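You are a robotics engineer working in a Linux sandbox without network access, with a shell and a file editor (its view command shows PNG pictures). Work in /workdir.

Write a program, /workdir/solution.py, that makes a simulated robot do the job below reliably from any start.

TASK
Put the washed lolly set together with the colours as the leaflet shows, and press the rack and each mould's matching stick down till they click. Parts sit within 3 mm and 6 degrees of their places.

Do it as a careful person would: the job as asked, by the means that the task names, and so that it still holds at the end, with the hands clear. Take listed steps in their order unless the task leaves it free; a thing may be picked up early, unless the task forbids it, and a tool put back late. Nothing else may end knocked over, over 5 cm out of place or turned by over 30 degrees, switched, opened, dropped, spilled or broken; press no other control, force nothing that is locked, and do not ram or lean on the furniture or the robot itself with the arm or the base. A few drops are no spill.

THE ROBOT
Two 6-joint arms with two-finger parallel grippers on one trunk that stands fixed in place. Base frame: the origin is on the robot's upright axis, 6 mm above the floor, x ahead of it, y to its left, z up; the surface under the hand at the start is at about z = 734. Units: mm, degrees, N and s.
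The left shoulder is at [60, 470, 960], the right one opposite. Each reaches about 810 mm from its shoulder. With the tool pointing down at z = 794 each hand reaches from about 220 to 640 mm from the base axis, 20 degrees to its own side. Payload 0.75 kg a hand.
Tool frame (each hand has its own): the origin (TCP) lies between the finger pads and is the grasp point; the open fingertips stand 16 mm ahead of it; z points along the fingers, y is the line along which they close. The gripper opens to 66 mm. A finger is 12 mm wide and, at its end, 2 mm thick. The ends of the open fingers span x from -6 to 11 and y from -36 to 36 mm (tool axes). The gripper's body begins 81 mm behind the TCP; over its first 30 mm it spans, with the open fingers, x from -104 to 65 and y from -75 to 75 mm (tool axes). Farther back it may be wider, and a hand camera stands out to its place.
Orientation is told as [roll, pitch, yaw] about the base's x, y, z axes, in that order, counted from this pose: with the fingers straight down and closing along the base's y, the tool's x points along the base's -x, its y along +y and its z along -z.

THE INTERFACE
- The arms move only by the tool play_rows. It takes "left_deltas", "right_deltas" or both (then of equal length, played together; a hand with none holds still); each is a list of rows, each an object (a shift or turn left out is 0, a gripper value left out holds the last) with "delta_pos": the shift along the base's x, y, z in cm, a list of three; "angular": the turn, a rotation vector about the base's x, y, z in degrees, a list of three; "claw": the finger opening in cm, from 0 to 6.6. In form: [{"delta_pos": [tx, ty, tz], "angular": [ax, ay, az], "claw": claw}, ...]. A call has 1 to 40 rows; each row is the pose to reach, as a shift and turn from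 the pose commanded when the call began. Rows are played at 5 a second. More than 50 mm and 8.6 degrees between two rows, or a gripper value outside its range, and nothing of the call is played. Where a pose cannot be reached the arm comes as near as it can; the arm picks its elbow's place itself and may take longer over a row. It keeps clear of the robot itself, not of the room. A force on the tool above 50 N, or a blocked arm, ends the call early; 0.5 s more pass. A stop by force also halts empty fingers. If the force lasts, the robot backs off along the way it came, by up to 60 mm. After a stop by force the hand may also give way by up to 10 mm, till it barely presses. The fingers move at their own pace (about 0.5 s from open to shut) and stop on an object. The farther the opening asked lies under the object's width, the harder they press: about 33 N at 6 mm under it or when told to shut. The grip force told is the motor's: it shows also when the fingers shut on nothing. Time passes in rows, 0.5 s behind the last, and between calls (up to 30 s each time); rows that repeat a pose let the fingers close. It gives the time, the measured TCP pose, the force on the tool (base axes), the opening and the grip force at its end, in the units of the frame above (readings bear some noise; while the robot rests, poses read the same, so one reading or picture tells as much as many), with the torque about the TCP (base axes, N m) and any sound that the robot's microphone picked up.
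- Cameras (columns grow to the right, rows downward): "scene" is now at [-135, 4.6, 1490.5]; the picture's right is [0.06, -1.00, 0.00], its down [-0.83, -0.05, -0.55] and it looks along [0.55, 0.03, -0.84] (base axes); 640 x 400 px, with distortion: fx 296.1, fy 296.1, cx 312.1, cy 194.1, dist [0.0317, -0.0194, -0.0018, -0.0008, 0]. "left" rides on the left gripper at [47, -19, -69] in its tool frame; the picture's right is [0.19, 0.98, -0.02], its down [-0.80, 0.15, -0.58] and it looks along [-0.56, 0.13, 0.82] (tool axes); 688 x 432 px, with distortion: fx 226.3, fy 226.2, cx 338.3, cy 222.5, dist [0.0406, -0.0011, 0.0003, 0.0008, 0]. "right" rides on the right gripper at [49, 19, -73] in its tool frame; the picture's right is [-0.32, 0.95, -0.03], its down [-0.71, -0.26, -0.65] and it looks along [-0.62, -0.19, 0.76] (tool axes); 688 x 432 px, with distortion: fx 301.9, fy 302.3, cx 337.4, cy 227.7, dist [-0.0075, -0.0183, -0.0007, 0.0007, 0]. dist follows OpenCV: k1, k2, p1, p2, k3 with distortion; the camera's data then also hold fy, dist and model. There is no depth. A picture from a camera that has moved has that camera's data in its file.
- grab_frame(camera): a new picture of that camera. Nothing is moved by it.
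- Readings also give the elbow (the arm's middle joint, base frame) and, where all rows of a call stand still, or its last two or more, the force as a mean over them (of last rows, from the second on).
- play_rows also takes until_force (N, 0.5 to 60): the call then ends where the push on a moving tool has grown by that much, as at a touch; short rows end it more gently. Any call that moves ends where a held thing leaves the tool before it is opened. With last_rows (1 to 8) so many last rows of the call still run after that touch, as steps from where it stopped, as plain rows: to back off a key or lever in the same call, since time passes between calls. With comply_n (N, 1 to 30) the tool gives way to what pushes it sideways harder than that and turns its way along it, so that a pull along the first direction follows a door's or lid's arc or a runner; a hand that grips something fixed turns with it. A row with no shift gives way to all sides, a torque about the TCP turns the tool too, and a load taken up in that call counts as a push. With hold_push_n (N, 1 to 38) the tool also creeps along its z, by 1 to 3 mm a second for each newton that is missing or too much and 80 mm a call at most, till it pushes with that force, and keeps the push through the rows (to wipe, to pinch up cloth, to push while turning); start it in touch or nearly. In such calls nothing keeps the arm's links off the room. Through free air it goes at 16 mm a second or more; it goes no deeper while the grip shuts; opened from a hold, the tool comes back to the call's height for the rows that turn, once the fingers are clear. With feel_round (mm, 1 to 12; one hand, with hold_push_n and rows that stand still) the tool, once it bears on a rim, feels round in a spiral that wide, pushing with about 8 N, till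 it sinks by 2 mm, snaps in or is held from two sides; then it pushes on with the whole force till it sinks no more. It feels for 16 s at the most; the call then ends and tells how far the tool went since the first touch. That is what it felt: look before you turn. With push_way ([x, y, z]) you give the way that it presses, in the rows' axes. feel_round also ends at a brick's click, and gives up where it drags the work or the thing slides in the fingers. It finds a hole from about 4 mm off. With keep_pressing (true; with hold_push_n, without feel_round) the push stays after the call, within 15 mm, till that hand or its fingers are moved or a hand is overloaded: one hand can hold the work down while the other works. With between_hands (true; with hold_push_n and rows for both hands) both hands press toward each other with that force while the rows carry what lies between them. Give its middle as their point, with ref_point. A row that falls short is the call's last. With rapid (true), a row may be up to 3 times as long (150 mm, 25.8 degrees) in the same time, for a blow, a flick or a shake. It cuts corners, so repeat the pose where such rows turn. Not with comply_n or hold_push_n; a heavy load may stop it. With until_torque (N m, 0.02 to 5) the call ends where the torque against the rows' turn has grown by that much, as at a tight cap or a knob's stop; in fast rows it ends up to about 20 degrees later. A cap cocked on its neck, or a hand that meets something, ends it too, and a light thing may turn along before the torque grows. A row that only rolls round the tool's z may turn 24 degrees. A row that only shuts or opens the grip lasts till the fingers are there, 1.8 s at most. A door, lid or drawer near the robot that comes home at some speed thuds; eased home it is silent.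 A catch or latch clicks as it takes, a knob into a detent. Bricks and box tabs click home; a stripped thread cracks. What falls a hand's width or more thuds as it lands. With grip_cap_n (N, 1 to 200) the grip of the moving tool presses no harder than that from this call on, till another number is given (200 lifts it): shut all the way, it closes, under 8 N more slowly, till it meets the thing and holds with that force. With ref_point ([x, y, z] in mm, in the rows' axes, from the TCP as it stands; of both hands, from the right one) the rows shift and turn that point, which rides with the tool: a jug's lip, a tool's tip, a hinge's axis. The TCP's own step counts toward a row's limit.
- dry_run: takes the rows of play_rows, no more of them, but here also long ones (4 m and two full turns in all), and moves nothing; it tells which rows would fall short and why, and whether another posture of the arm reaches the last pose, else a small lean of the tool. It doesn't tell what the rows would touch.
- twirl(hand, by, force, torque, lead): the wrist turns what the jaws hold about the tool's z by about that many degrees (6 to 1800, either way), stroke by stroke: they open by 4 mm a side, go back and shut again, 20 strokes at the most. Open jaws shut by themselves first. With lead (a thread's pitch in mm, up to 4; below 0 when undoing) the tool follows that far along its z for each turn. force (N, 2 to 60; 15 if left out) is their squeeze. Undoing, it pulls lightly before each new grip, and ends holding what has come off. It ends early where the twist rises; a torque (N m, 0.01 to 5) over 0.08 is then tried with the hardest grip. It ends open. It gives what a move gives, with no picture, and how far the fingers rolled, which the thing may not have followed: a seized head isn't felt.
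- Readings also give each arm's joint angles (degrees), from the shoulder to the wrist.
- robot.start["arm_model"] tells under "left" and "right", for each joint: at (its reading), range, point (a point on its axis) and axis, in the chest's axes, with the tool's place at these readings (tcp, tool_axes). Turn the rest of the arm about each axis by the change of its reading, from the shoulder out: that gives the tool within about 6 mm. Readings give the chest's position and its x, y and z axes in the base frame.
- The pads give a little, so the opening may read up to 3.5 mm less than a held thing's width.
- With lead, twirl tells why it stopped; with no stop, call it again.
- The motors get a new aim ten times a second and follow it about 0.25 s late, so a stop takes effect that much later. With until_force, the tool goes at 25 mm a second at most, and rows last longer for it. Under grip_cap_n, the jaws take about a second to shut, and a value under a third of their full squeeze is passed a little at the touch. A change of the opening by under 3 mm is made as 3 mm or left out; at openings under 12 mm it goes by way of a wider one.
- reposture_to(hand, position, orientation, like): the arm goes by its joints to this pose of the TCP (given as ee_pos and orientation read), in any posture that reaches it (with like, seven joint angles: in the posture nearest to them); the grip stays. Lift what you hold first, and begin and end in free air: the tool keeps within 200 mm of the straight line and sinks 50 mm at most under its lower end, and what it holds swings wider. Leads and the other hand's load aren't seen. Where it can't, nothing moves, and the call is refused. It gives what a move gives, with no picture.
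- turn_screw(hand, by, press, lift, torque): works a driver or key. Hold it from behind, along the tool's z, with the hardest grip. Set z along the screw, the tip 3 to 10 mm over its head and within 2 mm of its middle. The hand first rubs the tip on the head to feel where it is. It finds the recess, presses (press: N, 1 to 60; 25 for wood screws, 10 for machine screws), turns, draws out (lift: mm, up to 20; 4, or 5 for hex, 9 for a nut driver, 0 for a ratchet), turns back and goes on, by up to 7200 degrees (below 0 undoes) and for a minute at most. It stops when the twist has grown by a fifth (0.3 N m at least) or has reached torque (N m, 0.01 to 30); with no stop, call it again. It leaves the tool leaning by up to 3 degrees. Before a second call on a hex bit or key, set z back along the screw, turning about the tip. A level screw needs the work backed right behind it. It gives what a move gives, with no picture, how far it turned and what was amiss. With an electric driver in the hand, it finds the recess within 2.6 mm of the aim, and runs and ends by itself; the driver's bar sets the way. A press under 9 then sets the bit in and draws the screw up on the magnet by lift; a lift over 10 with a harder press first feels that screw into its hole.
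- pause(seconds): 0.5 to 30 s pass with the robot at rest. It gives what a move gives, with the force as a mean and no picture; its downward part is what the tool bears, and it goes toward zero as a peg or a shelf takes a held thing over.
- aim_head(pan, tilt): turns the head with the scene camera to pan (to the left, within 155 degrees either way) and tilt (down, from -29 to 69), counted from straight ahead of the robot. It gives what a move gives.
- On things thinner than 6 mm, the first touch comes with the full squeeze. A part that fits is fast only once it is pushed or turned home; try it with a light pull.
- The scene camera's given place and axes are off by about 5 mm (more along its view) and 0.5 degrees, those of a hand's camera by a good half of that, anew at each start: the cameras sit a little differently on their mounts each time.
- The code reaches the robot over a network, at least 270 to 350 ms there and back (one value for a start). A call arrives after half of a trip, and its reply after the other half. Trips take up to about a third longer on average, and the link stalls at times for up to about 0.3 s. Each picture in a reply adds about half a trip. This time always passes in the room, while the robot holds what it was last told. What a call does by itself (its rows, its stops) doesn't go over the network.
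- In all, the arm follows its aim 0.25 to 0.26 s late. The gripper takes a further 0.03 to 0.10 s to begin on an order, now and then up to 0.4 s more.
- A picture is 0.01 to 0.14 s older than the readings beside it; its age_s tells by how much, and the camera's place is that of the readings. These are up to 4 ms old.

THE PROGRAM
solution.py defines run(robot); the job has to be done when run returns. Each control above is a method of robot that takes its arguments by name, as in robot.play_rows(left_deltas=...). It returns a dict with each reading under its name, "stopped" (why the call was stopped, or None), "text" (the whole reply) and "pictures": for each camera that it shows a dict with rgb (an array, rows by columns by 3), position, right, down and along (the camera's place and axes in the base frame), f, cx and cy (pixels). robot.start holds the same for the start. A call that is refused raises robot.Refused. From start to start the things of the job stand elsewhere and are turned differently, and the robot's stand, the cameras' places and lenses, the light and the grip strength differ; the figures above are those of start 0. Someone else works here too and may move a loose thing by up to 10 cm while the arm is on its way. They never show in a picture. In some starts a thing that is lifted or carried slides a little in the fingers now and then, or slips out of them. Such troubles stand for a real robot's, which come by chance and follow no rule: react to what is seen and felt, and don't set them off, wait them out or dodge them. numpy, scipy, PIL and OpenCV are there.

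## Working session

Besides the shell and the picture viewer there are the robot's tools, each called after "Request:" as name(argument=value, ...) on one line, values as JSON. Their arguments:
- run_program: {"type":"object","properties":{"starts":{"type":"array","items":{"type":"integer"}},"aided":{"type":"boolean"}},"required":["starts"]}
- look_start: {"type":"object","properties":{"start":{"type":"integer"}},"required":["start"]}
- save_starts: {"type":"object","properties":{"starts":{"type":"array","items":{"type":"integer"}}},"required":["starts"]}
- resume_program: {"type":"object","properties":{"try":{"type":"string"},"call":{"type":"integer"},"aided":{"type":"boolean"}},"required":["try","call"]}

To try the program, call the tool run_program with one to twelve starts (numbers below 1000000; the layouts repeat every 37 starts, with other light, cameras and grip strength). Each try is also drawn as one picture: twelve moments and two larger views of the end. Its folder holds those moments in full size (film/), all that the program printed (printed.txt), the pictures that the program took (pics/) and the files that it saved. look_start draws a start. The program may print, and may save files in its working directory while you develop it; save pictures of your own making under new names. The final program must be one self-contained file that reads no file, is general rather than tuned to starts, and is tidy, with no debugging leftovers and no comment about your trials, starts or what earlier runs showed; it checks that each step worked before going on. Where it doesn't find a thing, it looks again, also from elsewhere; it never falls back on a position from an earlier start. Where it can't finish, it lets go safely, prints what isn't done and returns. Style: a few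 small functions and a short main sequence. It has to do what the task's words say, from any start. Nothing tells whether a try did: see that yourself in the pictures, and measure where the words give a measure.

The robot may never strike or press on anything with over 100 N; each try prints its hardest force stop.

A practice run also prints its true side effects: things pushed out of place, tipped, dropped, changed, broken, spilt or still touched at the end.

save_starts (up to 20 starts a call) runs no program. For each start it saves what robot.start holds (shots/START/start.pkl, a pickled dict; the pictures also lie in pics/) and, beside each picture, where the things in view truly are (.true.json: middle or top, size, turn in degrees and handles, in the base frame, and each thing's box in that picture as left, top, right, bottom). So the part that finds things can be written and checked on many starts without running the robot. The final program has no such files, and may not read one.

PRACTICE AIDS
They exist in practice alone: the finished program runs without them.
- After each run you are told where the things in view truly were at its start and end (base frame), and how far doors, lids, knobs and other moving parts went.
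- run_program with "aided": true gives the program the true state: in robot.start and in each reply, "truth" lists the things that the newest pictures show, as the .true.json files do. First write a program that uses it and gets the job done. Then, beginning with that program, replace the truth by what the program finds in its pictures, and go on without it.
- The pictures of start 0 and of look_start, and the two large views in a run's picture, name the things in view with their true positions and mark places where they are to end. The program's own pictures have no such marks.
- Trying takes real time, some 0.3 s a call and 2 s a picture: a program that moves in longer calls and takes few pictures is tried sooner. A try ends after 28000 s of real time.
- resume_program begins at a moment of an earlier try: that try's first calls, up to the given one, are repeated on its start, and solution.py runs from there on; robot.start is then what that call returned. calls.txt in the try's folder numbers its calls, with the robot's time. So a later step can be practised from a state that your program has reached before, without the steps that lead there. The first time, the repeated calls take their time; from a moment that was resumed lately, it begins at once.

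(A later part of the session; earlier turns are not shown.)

```bash
cd /workdir && mkdir -p v && cat > tools.py <<'E'
import json,pickle,numpy as np,cv2
def truth(s):
    T={}
    for c in ('scene','left','right'):
        for t in json.load(open(f'/workdir/shots/{s}/pics/000_{c}.true.json'))['things']:
            T[t['name']]=t
    return T
def start(s): return pickle.load(open(f'/workdir/shots/{s}/start.pkl','rb'))
def save(n,im): cv2.imwrite('/workdir/v/'+n+'.png',np.ascontiguousarray(im[...,::-1]) if im.ndim==3 else im)
def up(im,k): return cv2.resize(im,None,fx=k,fy=k,interpolation=cv2.INTER_CUBIC)
def grid(ims,c):
    ims=list(ims)
    while len(ims)%c: ims.append(np.zeros_like(ims[0]))
    return np.vstack([np.hstack(ims[i:i+c]) for i in range(0,len(ims),c)])
E
python3 -c "
from tools import *
for s in range(37):
    T=truth(s)
    print('---',s, 'stand',T.get('lolly stand',{}).get('centre'),T.get('lolly stand',{}).get('size'),T.get('lolly stand',{}).get('yaw'),'rack',*[T.get('lolly rack',{}).get(k) for k in ('centre','size','yaw','tilt')])
    for kind in ('mould','stick'):
        print('   ',kind,[t['size'] for n,t in T.items() if 'lolly '+kind in n][:1],' '.join('%s(%d,%d,%d y%d t%d)'%(n[0],*t['centre'],t['yaw'],t['tilt']) for n,t in T.items() if 'lolly '+kind in n))
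save('a',grid([up(start(s)['pictures']['scene']['rgb'][0:240,130:490],2) for s in range(6)],2))
"
```

```text
--- 0 stand [547.0, 101.0, 768.0] [216.0, 131.0, 69.0] -96.0 rack [372.0, 148.0, 746.0] [210.0, 120.0, 25.0] 99.0 0
    mould [[44.0, 32.0, 68.0]] y(311,298,768 y-173 t0) g(656,429,767 y-172 t0) r(471,340,768 y-12 t0) p(407,320,768 y-59 t0) o(551,265,768 y-140 t0) b(632,346,768 y-94 t0)
    stick [[46.0, 34.0, 85.0]] y(312,-110,754 y40 t112) g(596,-132,754 y-38 t112) r(532,-94,780 y54 t0) p(605,-203,752 y-153 t98) o(476,-191,768 y13 t40) b(343,-186,754 y-125 t112)
--- 1 stand [536.0, -6.0, 779.0] [237.0, 144.0, 76.0] 89.0 rack [378.0, 53.0, 755.0] [231.0, 133.0, 28.0] -88.0 0
    mould [[49.0, 35.0, 75.0]] o(553,315,778 y-139 t0) b(647,24,778 y25 t0) g(606,168,778 y-170 t0) p(334,242,778 y-68 t0) y(481,163,778 y94 t0) r(328,342,778 y73 t0)
    stick [[51.0, 37.0, 94.0]] o(300,-243,769 y74 t114) b(626,-179,763 y-151 t112) g(541,-232,792 y-148 t0) p(332,-276,756 y55 t75) y(339,-108,762 y86 t106) r(541,-146,792 y109 t0)
--- 2 stand [528.0, 185.0, 781.0] [206.0, 125.0, 66.0] -95.0 rack [352.0, 153.0, 760.0] [200.0, 115.0, 24.0] -77.0 0
    mould [[42.0, 30.0, 65.0]] p(563,482,781 y98 t0) y(364,415,781 y-86 t0) g(443,407,781 y84 t0) r(547,369,781 y-17 t0) o(364,310,781 y50 t0) b(469,494,781 y19 t0)
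    stick [[44.0, 32.0, 82.0]] p(652,-79,767 y70 t112) y(333,-108,767 y-91 t112) g(322,-4,767 y-143 t112) r(571,28,767 y-168 t112) o(489,-93,793 y104 t0) b(485,33,767 y95 t112)
--- 3 stand [531.0, 26.0, 776.0] [225.0, 137.0, 72.0] -79.0 rack [358.0, -2.0, 754.0] [219.0, 125.0, 26.0] -72.0 0
    mould [[46.0, 33.0, 71.0]] p(495,187,776 y-145 t0) y(302,145,776 y-46 t0) g(372,286,776 y-112 t0) r(527,266,776 y131 t0) o(361,225,776 y1 t0) b(255,264,776 y-68 t0)
    stick [[48.0, 35.0, 89.0]] p(504,-342,761 y128 t112) y(648,-187,761 y20 t112) g(273,-130,751 y-60 t59) r(560,-139,761 y-109 t112) o(358,-300,761 y163 t112) b(623,-269,759 y-45 t96)
--- 4 stand [622.0, 51.0, 775.0] [210.0, 128.0, 67.0] -91.0 rack [409.0, -74.0, 754.0] [205.0, 117.0, 25.0] 83.0 0
    mould [[43.0, 31.0, 66.0]] p(587,230,774 y-159 t0) y(733,261,774 y115 t1) r(350,137,774 y-121 t0) b(401,274,774 y-22 t1) o(505,103,774 y-57 t0) g(470,246,774 y-109 t0)
    stick [[45.0, 33.0, 83.0]] p(588,-333,761 y-155 t112) y(575,-108,761 y77 t112) r(630,-227,761 y-23 t112) b(288,-192,761 y66 t112) o(534,-171,761 y79 t112) g(345,-361,739 y55 t0)
--- 5 stand [502.0, 62.0, 773.0] [226.0, 137.0, 72.0] -86.0 rack [330.0, 69.0, 750.0] [220.0, 126.0, 26.0] -95.0 0
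    mould [[46.0, 33.0, 71.0]] o(379,282,772 y23 t0) b(533,335,772 y113 t0) g(601,231,772 y-88 t0) p(634,140,772 y80 t1) y(720,299,772 y110 t0) r(458,233,772 y119 t0)
    stick [[48.0, 35.0, 89.0]] o(454,-225,775 y32 t34) b(430,-124,785 y108 t0) g(628,-141,757 y160 t112) p(370,-79,757 y107 t112) y(296,-96,757 y137 t112) r(507,-82,757 y72 t112)
--- 6 stand [558.0, -49.0, 776.0] [237.0, 144.0, 76.0] -95.0 rack [382.0, 7.0, 752.0] [230.0, 132.0, 28.0] -94.0 0
    mould [[49.0, 35.0, 75.0]] r(607,102,776 y0 t0) y(470,182,776 y3 t0) p(559,279,776 y153 t1) b(351,214,776 y-38 t0) g(556,173,776 y-23 t0) o(654,190,776 y174 t0)
    stick [[51.0, 37.0, 94.0]] r(260,-221,760 y-4 t112) y(424,-156,760 y68 t112) p(319,-267,790 y179 t0) b(541,-301,760 y167 t112) g(381,-331,760 y-100 t112) o(552,-230,760 y142 t112)
--- 7 stand [531.0, -95.0, 782.0] [217.0, 132.0, 69.0] -106.0 rack [352.0, -54.0, 760.0] [211.0, 121.0, 25.0] -102.0 0
    mould [[45.0, 32.0, 68.0]] g(463,180,781 y-97 t0) p(348,197,781 y11 t0) r(524,100,781 y-46 t0) o(627,68,781 y-38 t0) y(657,142,781 y66 t0) b(376,140,781 y128 t0)
    stick [[46.0, 34.0, 86.0]] g(527,-332,767 y164 t112) p(445,-240,767 y74 t112) r(480,-299,794 y-141 t0) o(254,-347,767 y-169 t112) y(312,-194,767 y77 t112) b(651,-274,767 y60 t112)
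--- 8 stand [588.0, 97.0, 783.0] [225.0, 137.0, 72.0] -79.0 rack [400.0, 42.0, 760.0] [219.0, 126.0, 26.0] -61.0 0
    mould [[46.0, 33.0, 71.0]] p(587,290,782 y137 t0) y(445,328,782 y21 t0) g(571,359,782 y179 t0) r(412,222,782 y-155 t0) o(315,218,782 y-41 t0) b(351,378,782 y6 t1)
    stick [[48.0, 35.0, 89.0]] p(343,-183,768 y-2 t112) y(634,-72,768 y72 t112) g(678,-110,765 y171 t93) r(479,-107,795 y-162 t0) o(446,-248,767 y-85 t112) b(554,-94,795 y117 t0)
--- 9 stand [563.0, -59.0, 775.0] [207.0, 126.0, 66.0] -114.0 rack [397.0, -17.0, 754.0] [201.0, 116.0, 24.0] -119.0 0
    mould [[43.0, 30.0, 65.0]] p(575,123,775 y-106 t0) y(601,189,775 y115 t0) o(411,256,775 y-68 t0) g(655,64,775 y75 t0) b(384,147,775 y-145 t0) r(479,225,775 y30 t0)
    stick [[44.0, 32.0, 82.0]] p(273,-314,761 y69 t112) y(562,-261,761 y-96 t112) o(289,-199,761 y-26 t112) g(557,-331,761 y-108 t112) b(451,-199,761 y54 t112) r(473,-365,761 y54 t112)
--- 10 stand [572.0, 75.0, 768.0] [236.0, 143.0, 75.0] -88.0 rack [406.0, 30.0, 744.0] [230.0, 132.0, 28.0] -89.0 0
    mould [[48.0, 35.0, 74.0]] o(461,248,768 y-82 t0) b(538,326,768 y-97 t0) g(400,254,768 y10 t0) p(312,194,768 y54 t0) y(563,242,768 y1 t0) r(339,324,768 y-100 t0)
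    stick [[50.0, 37.0, 94.0]] o(679,-183,752 y137 t112) b(387,-268,752 y-120 t112) g(644,-97,752 y-58 t112) p(503,-115,759 y32 t113) y(474,-286,752 y-78 t112) r(607,-291,743 y-173 t180)
--- 11 stand [592.0, -26.0, 765.0] [217.0, 132.0, 70.0] -99.0 rack [390.0, 19.0, 743.0] [212.0, 121.0, 25.0] -95.0 0
    mould [[45.0, 32.0, 69.0]] o(421,258,765 y-129 t0) b(492,244,765 y-62 t0) g(659,260,765 y18 t1) p(688,142,765 y-91 t0) y(535,135,765 y54 t0) r(416,167,765 y139 t0)
    stick [[46.0, 34.0, 86.0]] o(306,-244,751 y-38 t112) b(368,-147,751 y130 t112) g(645,-301,750 y-105 t111) p(582,-278,751 y129 t112) y(570,-198,751 y-160 t112) r(518,-227,778 y67 t0)
--- 12 stand [552.0, 136.0, 768.0] [216.0, 131.0, 69.0] -102.0 rack [367.0, 124.0, 746.0] [210.0, 121.0, 25.0] 100.0 0
    mould [[44.0, 32.0, 68.0]] p(366,403,767 y137 t0) y(426,359,767 y132 t0) r(628,340,767 y-171 t0) b(455,278,767 y22 t0) o(345,308,767 y126 t0) g(604,279,767 y-12 t0)
    stick [[46.0, 34.0, 86.0]] p(333,-52,753 y-56 t112) y(400,-30,753 y153 t112) r(676,-143,753 y160 t112) b(541,-11,753 y-100 t112) o(581,-171,753 y-52 t112) g(637,-58,753 y-49 t112)
--- 13 stand [550.0, 47.0, 776.0] [236.0, 143.0, 75.0] -93.0 rack [370.0, 69.0, 752.0] [229.0, 132.0, 28.0] -95.0 0
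    mould [[48.0, 35.0, 74.0]] y(590,305,775 y132 t0) g(594,230,775 y-96 t0) r(508,315,775 y7 t0) p(386,295,775 y37 t0) o(451,245,775 y12 t0) b(686,252,775 y33 t1)
    stick [[50.0, 37.0, 93.0]] y(263,-227,760 y-109 t112) g(344,-84,760 y-64 t112) r(558,-162,760 y42 t112) p(568,-292,760 y-99 t112) o(593,-214,760 y-42 t112) b(577,-97,754 y-176 t78)
--- 14 stand [597.0, -67.0, 770.0] [224.0, 136.0, 72.0] -92.0 rack [430.0, -60.0, 748.0] [218.0, 125.0, 26.0] -104.0 0
    mould [[46.0, 33.0, 71.0]] p(359,104,770 y13 t0) y(584,192,770 y174 t0) o(484,256,770 y-23 t0) g(680,188,770 y-69 t0) b(414,174,770 y112 t0) r(542,120,770 y-159 t0)
    stick [[48.0, 35.0, 89.0]] p(412,-307,783 y-22 t0) y(476,97,755 y-5 t112) o(354,-184,754 y-168 t103) g(328,-329,755 y-48 t112) b(667,-227,755 y-72 t112) r(663,-322,755 y154 t112)
--- 15 stand [585.0, 37.0, 783.0] [212.0, 129.0, 68.0] 108.0 rack [376.0, 19.0, 762.0] [206.0, 118.0, 25.0] -102.0 0
    mould [[44.0, 31.0, 67.0]] p(652,341,783 y124 t0) y(582,230,783 y-143 t0) r(528,186,783 y-84 t0) b(570,301,783 y72 t0) o(428,315,783 y-141 t0) g(386,222,783 y145 t0)
    stick [[45.0, 33.0, 84.0]] p(614,-131,769 y-83 t112) y(530,-113,769 y68 t112) r(636,-209,769 y176 t112) b(486,-285,769 y-54 t113) o(326,-239,769 y-124 t112) g(346,-159,769 y-168 t112)
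--- 16 stand [544.0, -43.0, 765.0] [218.0, 132.0, 70.0] -101.0 rack [384.0, 50.0, 743.0] [212.0, 122.0, 26.0] 87.0 0
    mould [[45.0, 32.0, 69.0]] y(704,246,764 y164 t1) g(564,230,764 y138 t0) r(541,114,764 y63 t0) p(373,226,764 y52 t0) o(607,100,764 y-127 t0) b(655,170,764 y128 t0)
    stick [[47.0, 34.0, 86.0]] y(377,-120,750 y-118 t112) g(484,-329,777 y-20 t0) r(543,-203,750 y-164 t112) p(282,-237,750 y-18 t112) o(607,-279,750 y-173 t112) b(550,-308,750 y151 t112)
--- 17 stand [535.0, 21.0, 777.0] [215.0, 131.0, 69.0] -82.0 rack [354.0, 61.0, 755.0] [209.0, 120.0, 25.0] -84.0 0
    mould [[44.0, 32.0, 68.0]] p(487,252,776 y82 t0) y(554,188,776 y66 t0) o(323,302,776 y38 t0) g(391,316,776 y-15 t1) b(354,233,776 y91 t0) r(609,227,776 y128 t0)
    stick [[46.0, 34.0, 85.0]] p(550,-117,762 y69 t112) y(418,-126,762 y-61 t112) o(532,-292,762 y-115 t112) g(347,-257,762 y-11 t112) b(332,-172,762 y-32 t112) r(658,-220,762 y-96 t112)
--- 18 stand [570.0, -13.0, 785.0] [227.0, 138.0, 73.0] -96.0 rack [406.0, 67.0, 762.0] [221.0, 127.0, 27.0] -103.0 0
    mould [[47.0, 33.0, 72.0]] y(476,216,784 y-124 t0) g(620,144,784 y-4 t0) r(576,212,784 y14 t0) p(688,195,784 y104 t0) o(402,337,784 y129 t0) b(496,314,784 y-33 t0)
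    stick [[49.0, 35.0, 90.0]] y(596,-220,769 y47 t112) g(465,-118,769 y-96 t112) r(454,-267,784 y-53 t40) p(323,-109,769 y-21 t112) o(292,-202,769 y-45 t112) b(567,-266,769 y113 t112)
--- 19 stand [572.0, 37.0, 766.0] [206.0, 125.0, 66.0] 86.0 rack [356.0, 30.0, 745.0] [201.0, 115.0, 24.0] 88.0 0
    mould [[42.0, 30.0, 65.0]] p(709,300,765 y-30 t0) y(466,255,766 y70 t0) o(344,209,766 y-90 t0) g(465,9,766 y66 t0) b(631,253,766 y129 t0) r(373,384,766 y-169 t0)
    stick [[44.0, 32.0, 82.0]] p(305,-139,752 y29 t112) y(283,-202,752 y-64 t112) o(596,-213,752 y-31 t112) g(390,-281,752 y51 t112) b(526,-289,752 y90 t112) r(533,-147,752 y71 t112)
--- 20 stand [531.0, 44.0, 773.0] [208.0, 127.0, 67.0] -85.0 rack [346.0, 20.0, 752.0] [203.0, 116.0, 24.0] -87.0 0
    mould [[43.0, 31.0, 66.0]] o(505,235,773 y102 t0) b(356,300,773 y52 t0) g(285,197,773 y75 t0) p(382,228,773 y-128 t0) y(426,313,773 y-173 t0) r(440,234,773 y108 t0)
    stick [[45.0, 32.0, 83.0]] o(316,-145,759 y-169 t112) b(442,-293,759 y-87 t112) g(605,-125,759 y40 t112) p(317,-266,759 y-38 t112) y(399,-167,785 y89 t0) r(694,-241,759 y-30 t112)
--- 21 stand [561.0, 109.0, 777.0] [221.0, 134.0, 71.0] -71.0 rack [374.0, 46.0, 755.0] [215.0, 123.0, 26.0] -88.0 0
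    mould [[45.0, 32.0, 70.0]] y(339,194,776 y101 t0) g(405,276,776 y-83 t0) r(276,384,776 y-19 t0) p(548,268,776 y-151 t0) o(622,333,776 y49 t0) b(335,291,776 y-62 t0)
    stick [[47.0, 34.0, 87.0]] y(407,-102,789 y-57 t0) g(493,-47,762 y66 t112) r(606,-62,762 y170 t112) p(674,-38,756 y-43 t75) o(343,-193,762 y13 t112) b(511,-224,762 y71 t113)
--- 22 stand [514.0, -10.0, 775.0] [237.0, 144.0, 76.0] -169.0 rack [320.0, -44.0, 751.0] [230.0, 132.0, 28.0] 95.0 0
    mould [[49.0, 35.0, 75.0]] b(563,139,775 y155 t0) y(495,135,775 y111 t0) p(334,226,775 y-55 t0) g(406,130,775 y-23 t0) r(642,194,775 y-43 t0) o(285,169,775 y105 t0)
    stick [[51.0, 37.0, 94.0]] b(618,-256,759 y11 t112) y(326,-337,759 y-26 t112) p(307,-223,760 y-85 t112) g(514,-219,759 y-80 t112) r(633,-151,757 y134 t95) o(531,-139,759 y-151 t112)
--- 23 stand [583.0, -8.0, 781.0] [235.0, 143.0, 75.0] 97.0 rack [386.0, -64.0, 757.0] [229.0, 131.0, 28.0] -81.0 0
    mould [[48.0, 35.0, 74.0]] p(500,264,781 y118 t1) y(544,119,781 y4 t0) o(472,187,781 y-175 t0) g(266,246,781 y80 t0) b(409,127,781 y3 t0) r(292,80,781 y15 t0)
    stick [[50.0, 37.0, 93.0]] p(378,-349,765 y167 t112) y(348,-230,765 y168 t112) o(515,-322,795 y155 t0) g(645,-188,765 y-153 t112) b(517,-170,765 y-113 t112) r(671,-276,765 y-156 t112)
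--- 24 stand [603.0, 41.0, 774.0] [223.0, 136.0, 71.0] -105.0 rack [407.0, 27.0, 751.0] [217.0, 125.0, 26.0] -98.0 0
    mould [[46.0, 33.0, 70.0]] o(342,197,773 y104 t0) b(668,367,773 y-103 t0) g(390,299,773 y0 t0) p(505,243,773 y109 t0) y(439,172,773 y-25 t0) r(589,212,773 y79 t0)
    stick [[48.0, 35.0, 89.0]] o(416,-128,758 y-85 t112) b(663,-205,758 y-62 t112) g(484,-297,758 y-110 t112) p(354,-144,758 y162 t112) y(393,-230,776 y-155 t34) r(604,-137,765 y-38 t114)
--- 25 stand [547.0, -3.0, 765.0] [206.0, 125.0, 66.0] -65.0 rack [381.0, 17.0, 744.0] [200.0, 115.0, 24.0] -68.0 0
    mould [[42.0, 30.0, 65.0]] o(571,294,764 y65 t1) b(502,211,764 y-167 t0) g(344,242,764 y-77 t0) p(570,212,764 y97 t0) y(283,258,764 y-172 t0) r(422,274,764 y123 t0)
    stick [[44.0, 32.0, 82.0]] o(314,-285,751 y77 t112) b(363,-160,751 y-115 t112) g(561,-141,745 y-69 t75) p(336,-343,751 y70 t112) y(284,-167,751 y7 t112) r(625,-202,751 y-144 t112)
--- 26 stand [565.0, 9.0, 781.0] [222.0, 135.0, 71.0] -14.0 rack [368.0, 18.0, 758.0] [216.0, 124.0, 26.0] -102.0 0
    mould [[46.0, 33.0, 70.0]] y(373,327,780 y-8 t1) g(701,193,780 y167 t1) r(621,192,780 y-142 t0) p(485,227,780 y167 t0) o(543,207,780 y81 t0) b(405,240,780 y71 t0)
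    stick [[47.0, 35.0, 88.0]] y(401,-328,766 y56 t113) g(499,-140,766 y46 t112) r(532,-297,766 y-35 t112) p(243,-261,766 y-139 t112) o(283,-158,766 y-62 t112) b(596,-127,766 y-59 t112)
--- 27 stand [564.0, -166.0, 781.0] [225.0, 137.0, 72.0] -103.0 rack [387.0, -142.0, 758.0] [219.0, 126.0, 26.0] 77.0 0
    mould [[46.0, 33.0, 71.0]] p(592,25,780 y-49 t0) y(302,-277,780 y-178 t0) r(341,110,780 y71 t0) b(512,32,780 y27 t0) o(386,167,780 y-160 t1) g(415,74,780 y111 t0)
    stick [[48.0, 35.0, 89.0]] p(650,-459,765 y-44 t112) y(319,-325,766 y-54 t112) r(369,-463,765 y-123 t112) b(461,-475,765 y84 t112) o(603,-337,766 y-83 t112) g(327,-392,780 y77 t40)
--- 28 stand [504.0, -57.0, 781.0] [214.0, 130.0, 68.0] 81.0 rack [347.0, -31.0, 759.0] [208.0, 120.0, 25.0] -106.0 0
    mould [[44.0, 31.0, 68.0]] g(554,86,780 y94 t0) p(389,139,780 y-9 t0) r(414,223,780 y45 t0) o(510,196,780 y28 t0) y(690,128,780 y165 t0) b(477,123,780 y42 t0)
    stick [[46.0, 33.0, 85.0]] g(469,-213,766 y-107 t112) p(320,-296,793 y-6 t0) r(583,-379,766 y-94 t111) o(224,-295,766 y-93 t112) y(377,-359,766 y68 t112) b(563,-271,766 y-17 t112)
--- 29 stand [544.0, 46.0, 770.0] [231.0, 140.0, 74.0] 98.0 rack [364.0, 43.0, 746.0] [225.0, 129.0, 27.0] -92.0 0
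    mould [[47.0, 34.0, 73.0]] b(547,208,769 y31 t0) y(487,358,769 y5 t1) p(576,289,769 y-2 t0) g(320,311,769 y-178 t0) r(391,293,769 y133 t0) o(340,245,769 y45 t0)
    stick [[49.0, 36.0, 92.0]] b(461,-154,783 y-104 t0) y(334,-118,754 y-77 t112) p(314,-222,754 y8 t112) g(554,-247,769 y6 t40) r(472,-236,783 y156 t3) o(616,-157,754 y163 t112)
--- 30 stand [514.0, 1.0, 766.0] [212.0, 129.0, 68.0] -87.0 rack [355.0, 49.0, 745.0] [206.0, 118.0, 25.0] -99.0 0
    mould [[43.0, 31.0, 67.0]] y(540,316,766 y-176 t1) g(342,273,766 y-18 t0) r(578,174,766 y-9 t0) p(514,206,766 y-63 t0) o(626,-62,766 y-106 t1) b(679,259,766 y-124 t0)
    stick [[45.0, 33.0, 84.0]] y(523,-179,752 y140 t112) g(355,-110,752 y84 t112) r(582,-170,752 y-70 t112) p(552,-275,752 y-64 t112) o(355,-289,752 y-96 t112) b(270,-176,752 y163 t112)
--- 31 stand [562.0, 42.0, 770.0] [207.0, 126.0, 66.0] 75.0 rack [363.0, 14.0, 749.0] [201.0, 115.0, 24.0] -87.0 0
    mould [[42.0, 30.0, 65.0]] p(457,375,769 y175 t1) y(501,228,769 y17 t0) o(484,302,769 y13 t0) g(443,229,769 y-92 t0) b(578,308,769 y42 t0) r(602,222,769 y58 t0)
    stick [[44.0, 32.0, 82.0]] p(635,-220,756 y-98 t112) y(341,-171,756 y145 t112) o(643,-146,756 y-160 t112) g(556,-250,755 y-30 t112) b(442,-237,756 y-116 t112) r(587,-119,756 y46 t112)
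--- 32 stand [555.0, -18.0, 782.0] [216.0, 131.0, 69.0] -86.0 rack [401.0, -3.0, 760.0] [210.0, 121.0, 25.0] -81.0 0
    mould [[44.0, 32.0, 68.0]] p(329,196,781 y171 t0) y(390,254,781 y174 t0) g(623,308,781 y25 t0) r(401,172,781 y162 t0) o(560,179,781 y119 t0) b(458,176,781 y86 t0)
    stick [[46.0, 34.0, 86.0]] p(312,-264,767 y-44 t112) y(306,-177,767 y-116 t112) g(530,-309,767 y-113 t112) r(620,-253,767 y-141 t112) o(452,-265,794 y-47 t0) b(583,-202,767 y-13 t112)
--- 33 stand [592.0, 25.0, 764.0] [210.0, 128.0, 67.0] 78.0 rack [381.0, -8.0, 743.0] [204.0, 117.0, 25.0] -8.0 0
    mould [[43.0, 31.0, 66.0]] p(422,329,764 y-162 t0) y(579,252,764 y-11 t0) g(408,91,764 y-65 t0) r(534,308,764 y-31 t0) o(471,241,764 y28 t0) b(636,175,764 y146 t0)
    stick [[45.0, 33.0, 83.0]] p(531,-121,750 y74 t112) y(301,-127,750 y179 t112) g(520,-279,750 y81 t112) r(603,-166,750 y-115 t112) o(416,-276,750 y-111 t112) b(441,-150,776 y16 t0)
--- 34 stand [574.0, -64.0, 763.0] [207.0, 126.0, 66.0] 153.0 rack [361.0, -81.0, 742.0] [201.0, 116.0, 24.0] -109.0 0
    mould [[43.0, 30.0, 65.0]] p(375,175,763 y-95 t0) y(481,140,763 y45 t0) o(590,149,763 y-84 t0) g(481,61,763 y51 t0) b(366,81,763 y-137 t0) r(397,241,763 y42 t1)
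    stick [[44.0, 32.0, 82.0]] p(692,-410,749 y83 t112) y(293,-266,749 y-148 t112) o(264,-338,749 y-85 t112) g(388,-377,763 y111 t40) b(443,-210,771 y120 t180) r(564,-251,749 y-116 t112)
--- 35 stand [565.0, -23.0, 782.0] [239.0, 145.0, 76.0] -102.0 rack [398.0, 1.0, 758.0] [232.0, 133.0, 28.0] -105.0 0
    mould [[49.0, 35.0, 75.0]] p(444,236,781 y-166 t0) y(482,171,781 y-55 t0) g(596,239,781 y89 t0) r(407,316,781 y21 t0) o(604,165,781 y-17 t0) b(682,179,781 y157 t0)
    stick [[51.0, 37.0, 95.0]] p(636,-292,766 y43 t112) y(267,-176,766 y123 t112) g(580,-195,760 y163 t75) r(432,-406,772 y-10 t113) o(573,-258,762 y18 t90) b(535,-173,769 y-58 t115)
--- 36 stand [571.0, 2.0, 777.0] [206.0, 125.0, 66.0] -110.0 rack [386.0, 12.0, 757.0] [200.0, 115.0, 24.0] -90.0 0
    mould [[42.0, 30.0, 65.0]] y(568,158,777 y-133 t0) g(437,338,777 y112 t1) r(517,291,777 y-52 t0) p(633,185,777 y-38 t0) o(584,228,777 y52 t0) b(506,173,777 y79 t0)
    stick [[44.0, 32.0, 82.0]] y(491,-115,770 y76 t114) g(606,-171,764 y147 t112) r(571,-262,764 y-100 t112) p(516,-337,742 y94 t0) o(290,-250,764 y-140 t112) b(307,-153,764 y107 t112)
```

View /workdir/v/a.png

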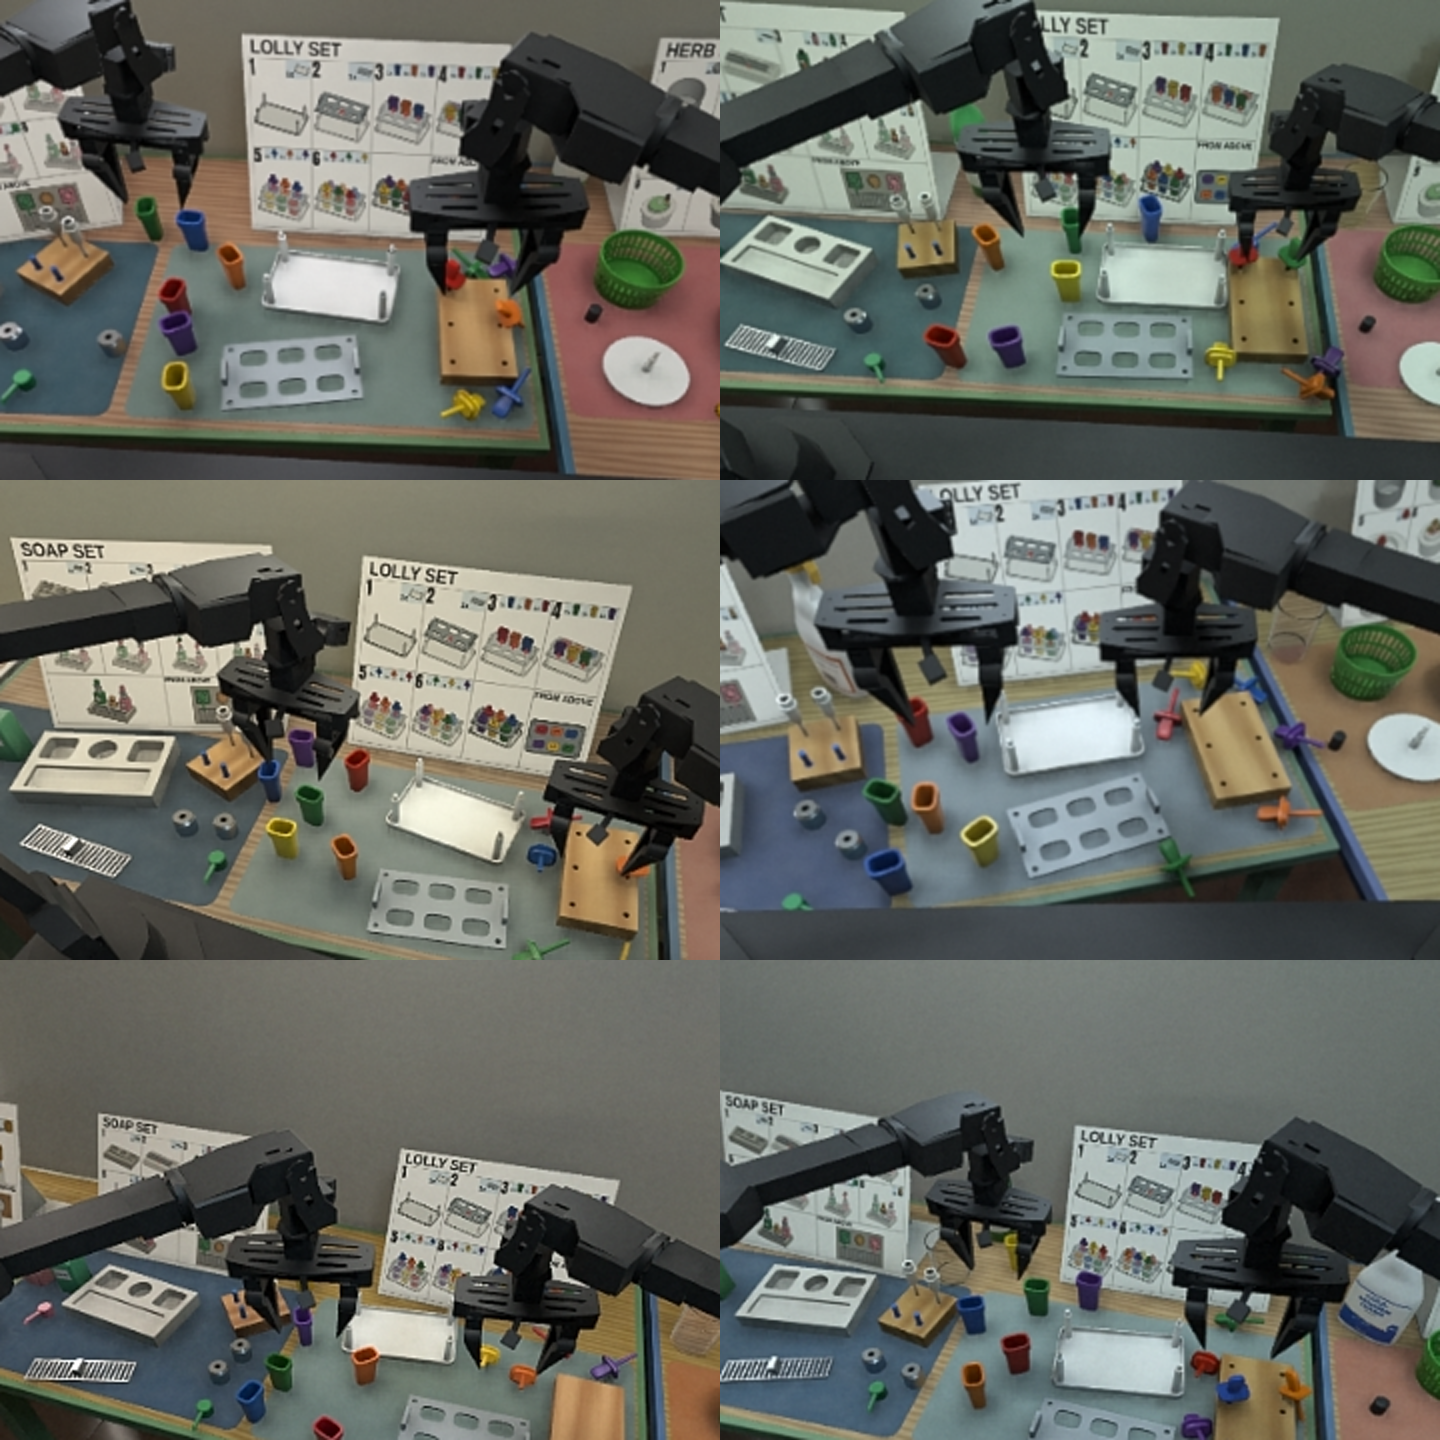

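```bash
cd /workdir && python3 -c "
from tools import *
save('a',grid([start(s)['pictures']['right']['rgb'] for s in (1,4,10,34,35,36)],2))
for s in range(37):
    d=start(s); print(s,d['left_ee_pos'],d['right_ee_pos'],d['head pan, tilt'],[ (d['pictures'][c]['f']) for c in ('scene','left','right')], d['chest position'])
"
```

```text
0 [434.3, 293.1, 1012.9] [277.8, -82.2, 1054.6] [3.6, 56.8] [296.1, 226.3, 301.9] [0.0, 0.0, 960.0]
1 [329.0, 132.1, 1052.7] [389.0, -152.8, 966.8] [2.9, 61.2] [256.0, 255.5, 269.5] [0.0, -0.0, 960.3]
2 [318.0, 329.7, 1015.8] [352.4, -27.5, 962.7] [21.3, 52.5] [295.8, 282.3, 255.0] [-0.0, -0.1, 960.0]
3 [261.9, 125.9, 1079.5] [339.9, -96.5, 1001.6] [-0.6, 60.5] [292.8, 220.9, 234.6] [-0.0, 0.0, 959.8]
4 [322.9, 147.1, 1059.8] [340.7, -95.4, 1011.8] [8.4, 46.9] [276.5, 232.5, 232.0] [-0.0, 0.2, 960.1]
5 [418.2, 232.2, 1008.2] [281.4, -69.7, 1064.6] [10.6, 49.2] [276.7, 294.9, 261.7] [0.0, -0.1, 960.0]
6 [323.1, 146.1, 1018.9] [308.1, -174.6, 1062.7] [0.0, 60.7] [256.7, 268.8, 246.9] [0.2, 0.0, 960.2]
7 [281.4, 72.5, 1065.0] [380.2, -276.8, 1047.9] [-25.6, 58.0] [253.2, 251.4, 282.5] [0.0, 0.1, 960.1]
8 [399.7, 304.2, 1035.3] [283.0, -65.0, 1063.4] [11.0, 55.2] [281.7, 282.9, 266.5] [-0.0, 0.1, 960.1]
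9 [327.3, 135.1, 1039.6] [261.9, -126.1, 1082.2] [-9.1, 57.9] [274.2, 252.7, 217.7] [0.1, -0.1, 960.0]
10 [265.3, 118.5, 1069.1] [336.9, -107.1, 981.7] [-11.7, 46.5] [257.4, 244.5, 231.7] [-0.2, -0.3, 960.0]
11 [373.0, 188.9, 1006.3] [327.8, -133.6, 1048.8] [-15.2, 53.7] [246.4, 227.8, 271.7] [-0.0, -0.0, 960.0]
12 [452.4, 350.1, 992.9] [370.0, -657.0, 965.9] [3.4, 53.6] [309.2, 255.0, 245.1] [-0.1, 0.2, 960.1]
13 [326.2, 139.2, 1037.9] [278.3, -81.8, 1075.8] [4.4, 54.6] [242.0, 303.0, 231.3] [0.0, 0.1, 960.0]
14 [271.6, 103.1, 1076.0] [276.9, -87.1, 1078.2] [-10.9, 56.3] [336.7, 236.7, 272.3] [0.1, -0.0, 960.1]
15 [366.8, 200.7, 1018.1] [276.5, -89.7, 1087.0] [-10.3, 56.2] [242.6, 231.6, 256.7] [-0.2, -0.1, 960.1]
16 [353.9, 683.0, 993.8] [319.6, -152.6, 1025.7] [-7.6, 60.7] [261.1, 236.2, 217.7] [-0.1, -0.1, 960.0]
17 [315.7, 160.5, 1035.4] [339.0, -99.9, 987.3] [1.8, 47.5] [249.7, 222.8, 275.5] [0.2, 0.0, 960.0]
18 [385.0, 242.7, 1017.7] [338.0, -105.2, 1049.0] [14.7, 47.8] [313.9, 242.2, 254.5] [0.2, 0.0, 960.0]
19 [324.8, 141.6, 1064.5] [275.1, -93.4, 1070.8] [13.4, 52.5] [316.0, 244.8, 257.9] [-0.1, -0.2, 959.7]
20 [333.4, 118.9, 978.6] [336.6, -109.7, 1025.4] [2.9, 50.5] [315.6, 256.1, 283.9] [-0.2, -0.0, 960.0]
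21 [374.5, 308.5, 1054.3] [349.5, -50.4, 960.0] [1.8, 41.2] [248.5, 265.6, 240.4] [0.1, -0.1, 959.8]
22 [321.9, 148.6, 1044.7] [262.6, -124.0, 1082.5] [-15.6, 48.3] [286.9, 241.9, 231.7] [-0.0, -0.0, 960.0]
23 [278.0, 82.8, 1082.8] [311.0, -170.4, 1096.1] [8.6, 43.4] [253.3, 259.1, 289.7] [-0.1, 0.1, 960.0]
24 [311.8, 168.4, 1053.0] [263.4, -121.8, 1076.9] [11.5, 55.3] [287.7, 274.9, 276.8] [0.1, 0.0, 960.0]
25 [324.1, 143.7, 1030.9] [329.9, -128.2, 997.2] [-2.4, 57.5] [334.5, 240.5, 274.2] [-0.1, 0.0, 960.0]
26 [357.0, 217.2, 1069.3] [320.7, -149.9, 1018.6] [10.5, 59.1] [252.4, 270.3, 229.6] [-0.1, -0.0, 960.1]
27 [353.1, 24.8, 985.6] [394.8, -287.9, 1044.9] [-14.1, 42.8] [269.5, 229.0, 266.0] [-0.0, 0.1, 960.1]
28 [284.7, 56.1, 1052.2] [316.0, -159.6, 1050.9] [-13.6, 56.9] [303.0, 236.7, 260.8] [0.1, 0.1, 960.0]
29 [374.0, 247.3, 1055.9] [335.6, -112.5, 979.4] [-7.1, 58.1] [329.8, 225.0, 222.3] [-0.2, 0.1, 960.0]
30 [323.7, 144.7, 1037.3] [331.1, -126.0, 1054.5] [-12.8, 45.2] [248.3, 246.4, 262.3] [-0.0, 0.1, 960.0]
31 [326.5, 137.0, 1000.4] [343.4, -699.3, 1051.3] [-6.0, 42.0] [294.6, 235.7, 239.7] [-0.1, 0.1, 960.0]
32 [372.6, 190.5, 1029.2] [336.7, -110.0, 1033.1] [-18.1, 51.6] [248.0, 273.2, 218.4] [0.0, 0.1, 960.0]
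33 [331.3, 125.8, 1000.6] [330.9, -126.4, 986.9] [-4.8, 59.3] [316.1, 275.1, 266.7] [-0.1, -0.1, 959.8]
34 [326.4, 138.3, 1052.8] [378.9, -177.1, 980.1] [-18.1, 60.8] [241.8, 228.3, 266.2] [-0.0, 0.0, 960.1]
35 [275.4, 92.8, 1081.0] [410.9, -221.9, 1007.6] [-7.9, 57.0] [305.0, 231.6, 218.7] [-0.1, 0.1, 960.1]
36 [263.5, 122.2, 1088.0] [327.8, -134.8, 1006.0] [2.6, 47.7] [280.6, 226.8, 217.1] [0.0, 0.1, 960.1]
```

View /workdir/v/a.png

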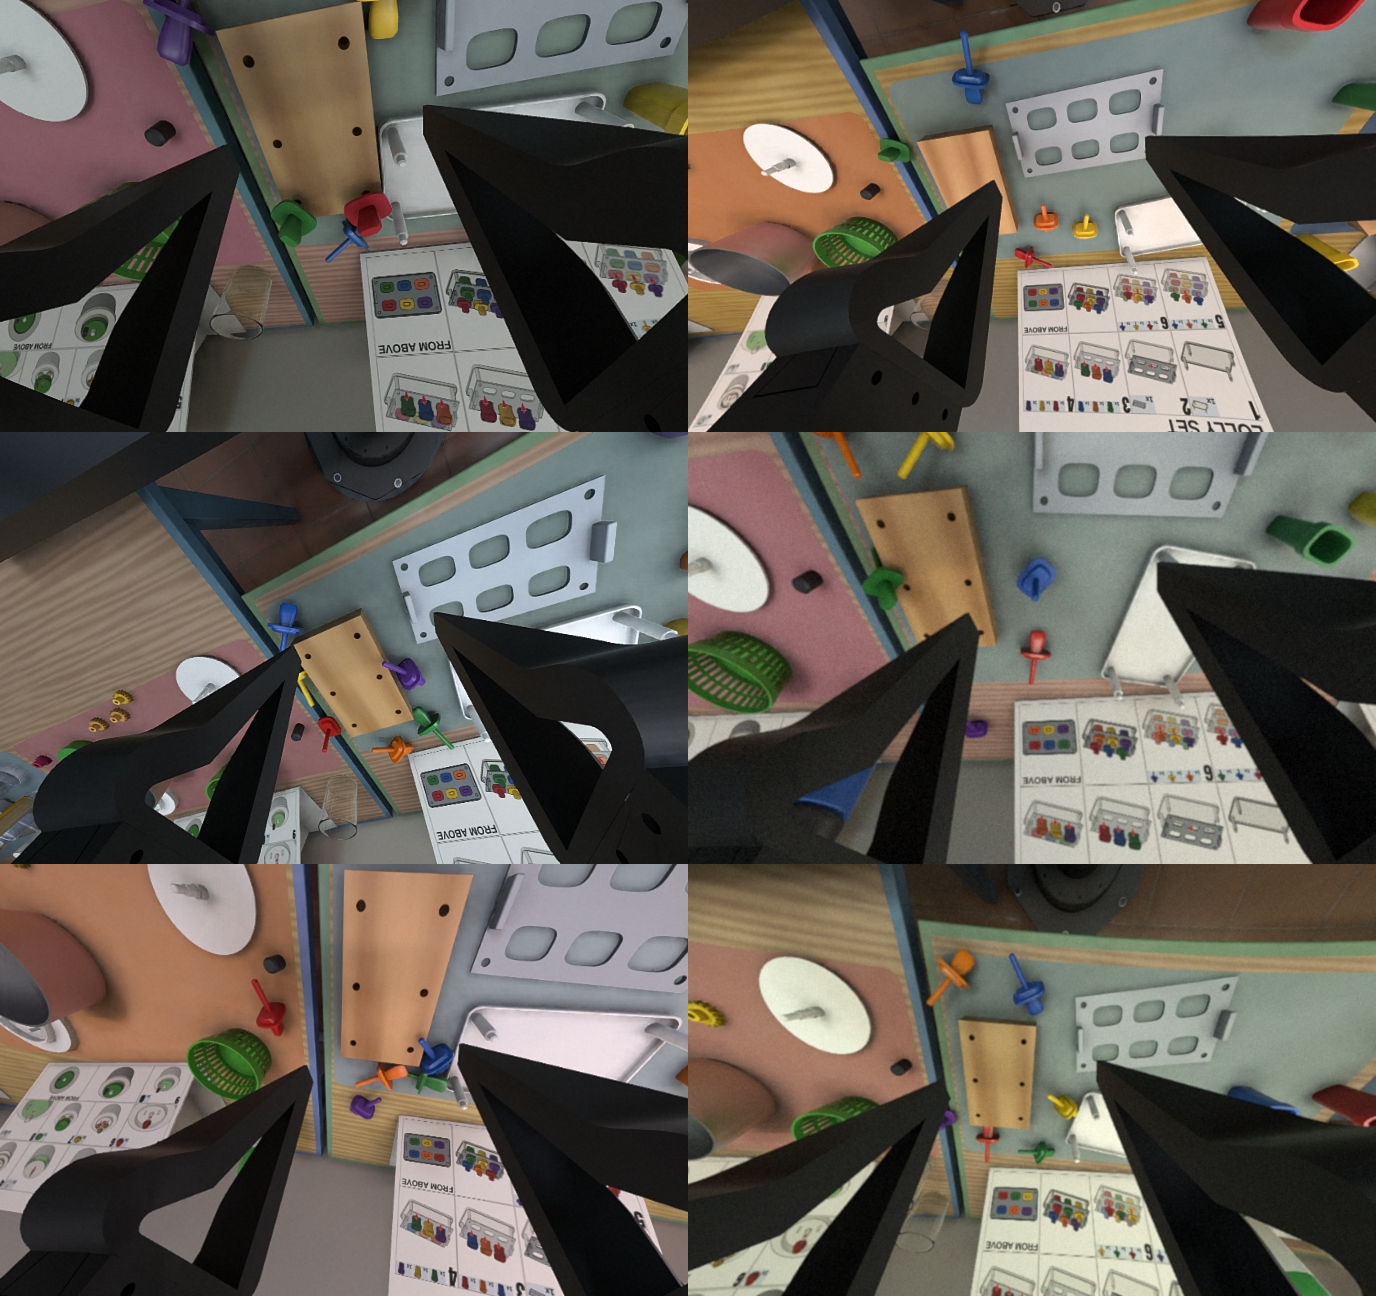

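```bash
cd /workdir && cat > lib0.py <<'E'
import numpy as np, cv2, pickle, time
from scipy.spatial.transform import Rotation as Rot
DOWN=np.diag([-1.,1.,-1.])
def rv(v): return Rot.from_rotvec(v,degrees=True).as_matrix()
def rpy(r,p,y): return Rot.from_euler('xyz',[r,p,y],degrees=True).as_matrix()@DOWN
LOG=[]
def log(kind,r,**k):
    LOG.append(dict(kind=kind,r=r,**k))
def dump(): pickle.dump(LOG,open('log.pkl','wb'))
class Arm:
    def __init__(s,robot,side):
        s.robot,s.side=robot,side; s.read(robot.start); s.cp,s.cR=s.p.copy(),s.R.copy()
    def read(s,r):
        s.p=np.array(r[s.side+'_ee_pos']); s.R=rpy(*r[s.side+'_orientation']); s.r=r
        s.F=np.array(r[s.side+'_contact_force']); s.w=r[s.side+'_gripper_width']; s.q=r[s.side+'_joint angles']
    def move(s,p=None,R=None,claw=None,step=40,turn=8,hold=0,**kw):
        p=s.cp if p is None else np.array(p,float); R=s.cR if R is None else R
        d=p-s.cp; a=Rot.from_matrix(R@s.cR.T).as_rotvec(degrees=True)
        n=int(max(1,np.ceil(np.linalg.norm(d)/step),np.ceil(np.linalg.norm(a)/turn)))
        rows=[dict(delta_pos=list(d*t/10),angular=list(a*t)) for t in list(np.arange(1,n+1)/n)+[1]*hold]
        if claw is not None:
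            for r in rows: r['claw']=claw/10
        r=s.robot.play_rows(**{s.side+'_deltas':rows},**kw)
        s.cp,s.cR=p,R; s.read(r); log('move',r,side=s.side,cp=p,cR=R)
        print(s.side,'t',r['t'],'cmd',p.round(1),'err',(s.p-p).round(1),Rot.from_matrix(s.R@R.T).as_rotvec(degrees=True).round(1),'F',s.F,'w',s.w,'q',s.q,r['stopped'],list(r['pictures']))
        return r
    def snap(s,tag=''):
        r=s.robot.grab_frame(camera=s.side); log('snap',r,side=s.side,tag=tag,p=s.p,R=s.R,w=s.w,q=s.q); return r['pictures'][s.side]
E
cat lib0.py > solution.py; cat >> solution.py <<'E'
def run(robot):
    log('start',robot.start)
    L,R=Arm(robot,'left'),Arm(robot,'right')
    print(L.move([400,350,950],rpy(0,0,0))['text'])
    print(R.move([350,-400,950],rpy(0,0,0))['text'])
    r=robot.grab_frame(camera='scene'); print(r['text'], r.keys()); log('snap',r,side='scene')
    r=robot.aim_head(pan=3,tilt=42); print(r['text'], r['pictures'].keys()); log('head',r)
    # leaflet
    R.move([640,-40,900],rpy(0,-35,0)); R.snap()
    R.move([640,60,940],rpy(0,-35,0)); R.snap()
    R.move([680,-80,830],rpy(0,-35,0)); R.snap()
    R.move([500,-80,930],rpy(0,0,0))
    # stick
    for p,o in [([312,-110,830],(0,0,0)),([312,-110,800],(0,0,0)),([312,-110,800],(0,0,45)),([312,-110,800],(0,0,90)),([312,-110,800],(0,0,135)),([312,-110,850],(0,0,0)),([312,-110,800],(0,0,-45)),([312,-110,900],(0,0,0)),([560,-94,850],(0,0,0)),([532,-70,850],(0,0,90))]:
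        R.move(p,rpy(*o)); R.snap()
    R.move([400,-300,950],rpy(0,0,0))
    for p,o in [([400,148,860],(0,0,0)),([400,220,800],(0,0,0)),([372,230,800],(0,0,90)),([400,148,900],(0,0,0)),([570,101,900],(0,0,0)),([530,190,840],(0,0,0)),([500,220,840],(0,0,80)),([330,298,850],(0,0,0)),([380,298,850],(0,20,0))]:
        L.move(p,rpy(*o)); L.snap()
    dump()
E
```

```text
(no output)
```

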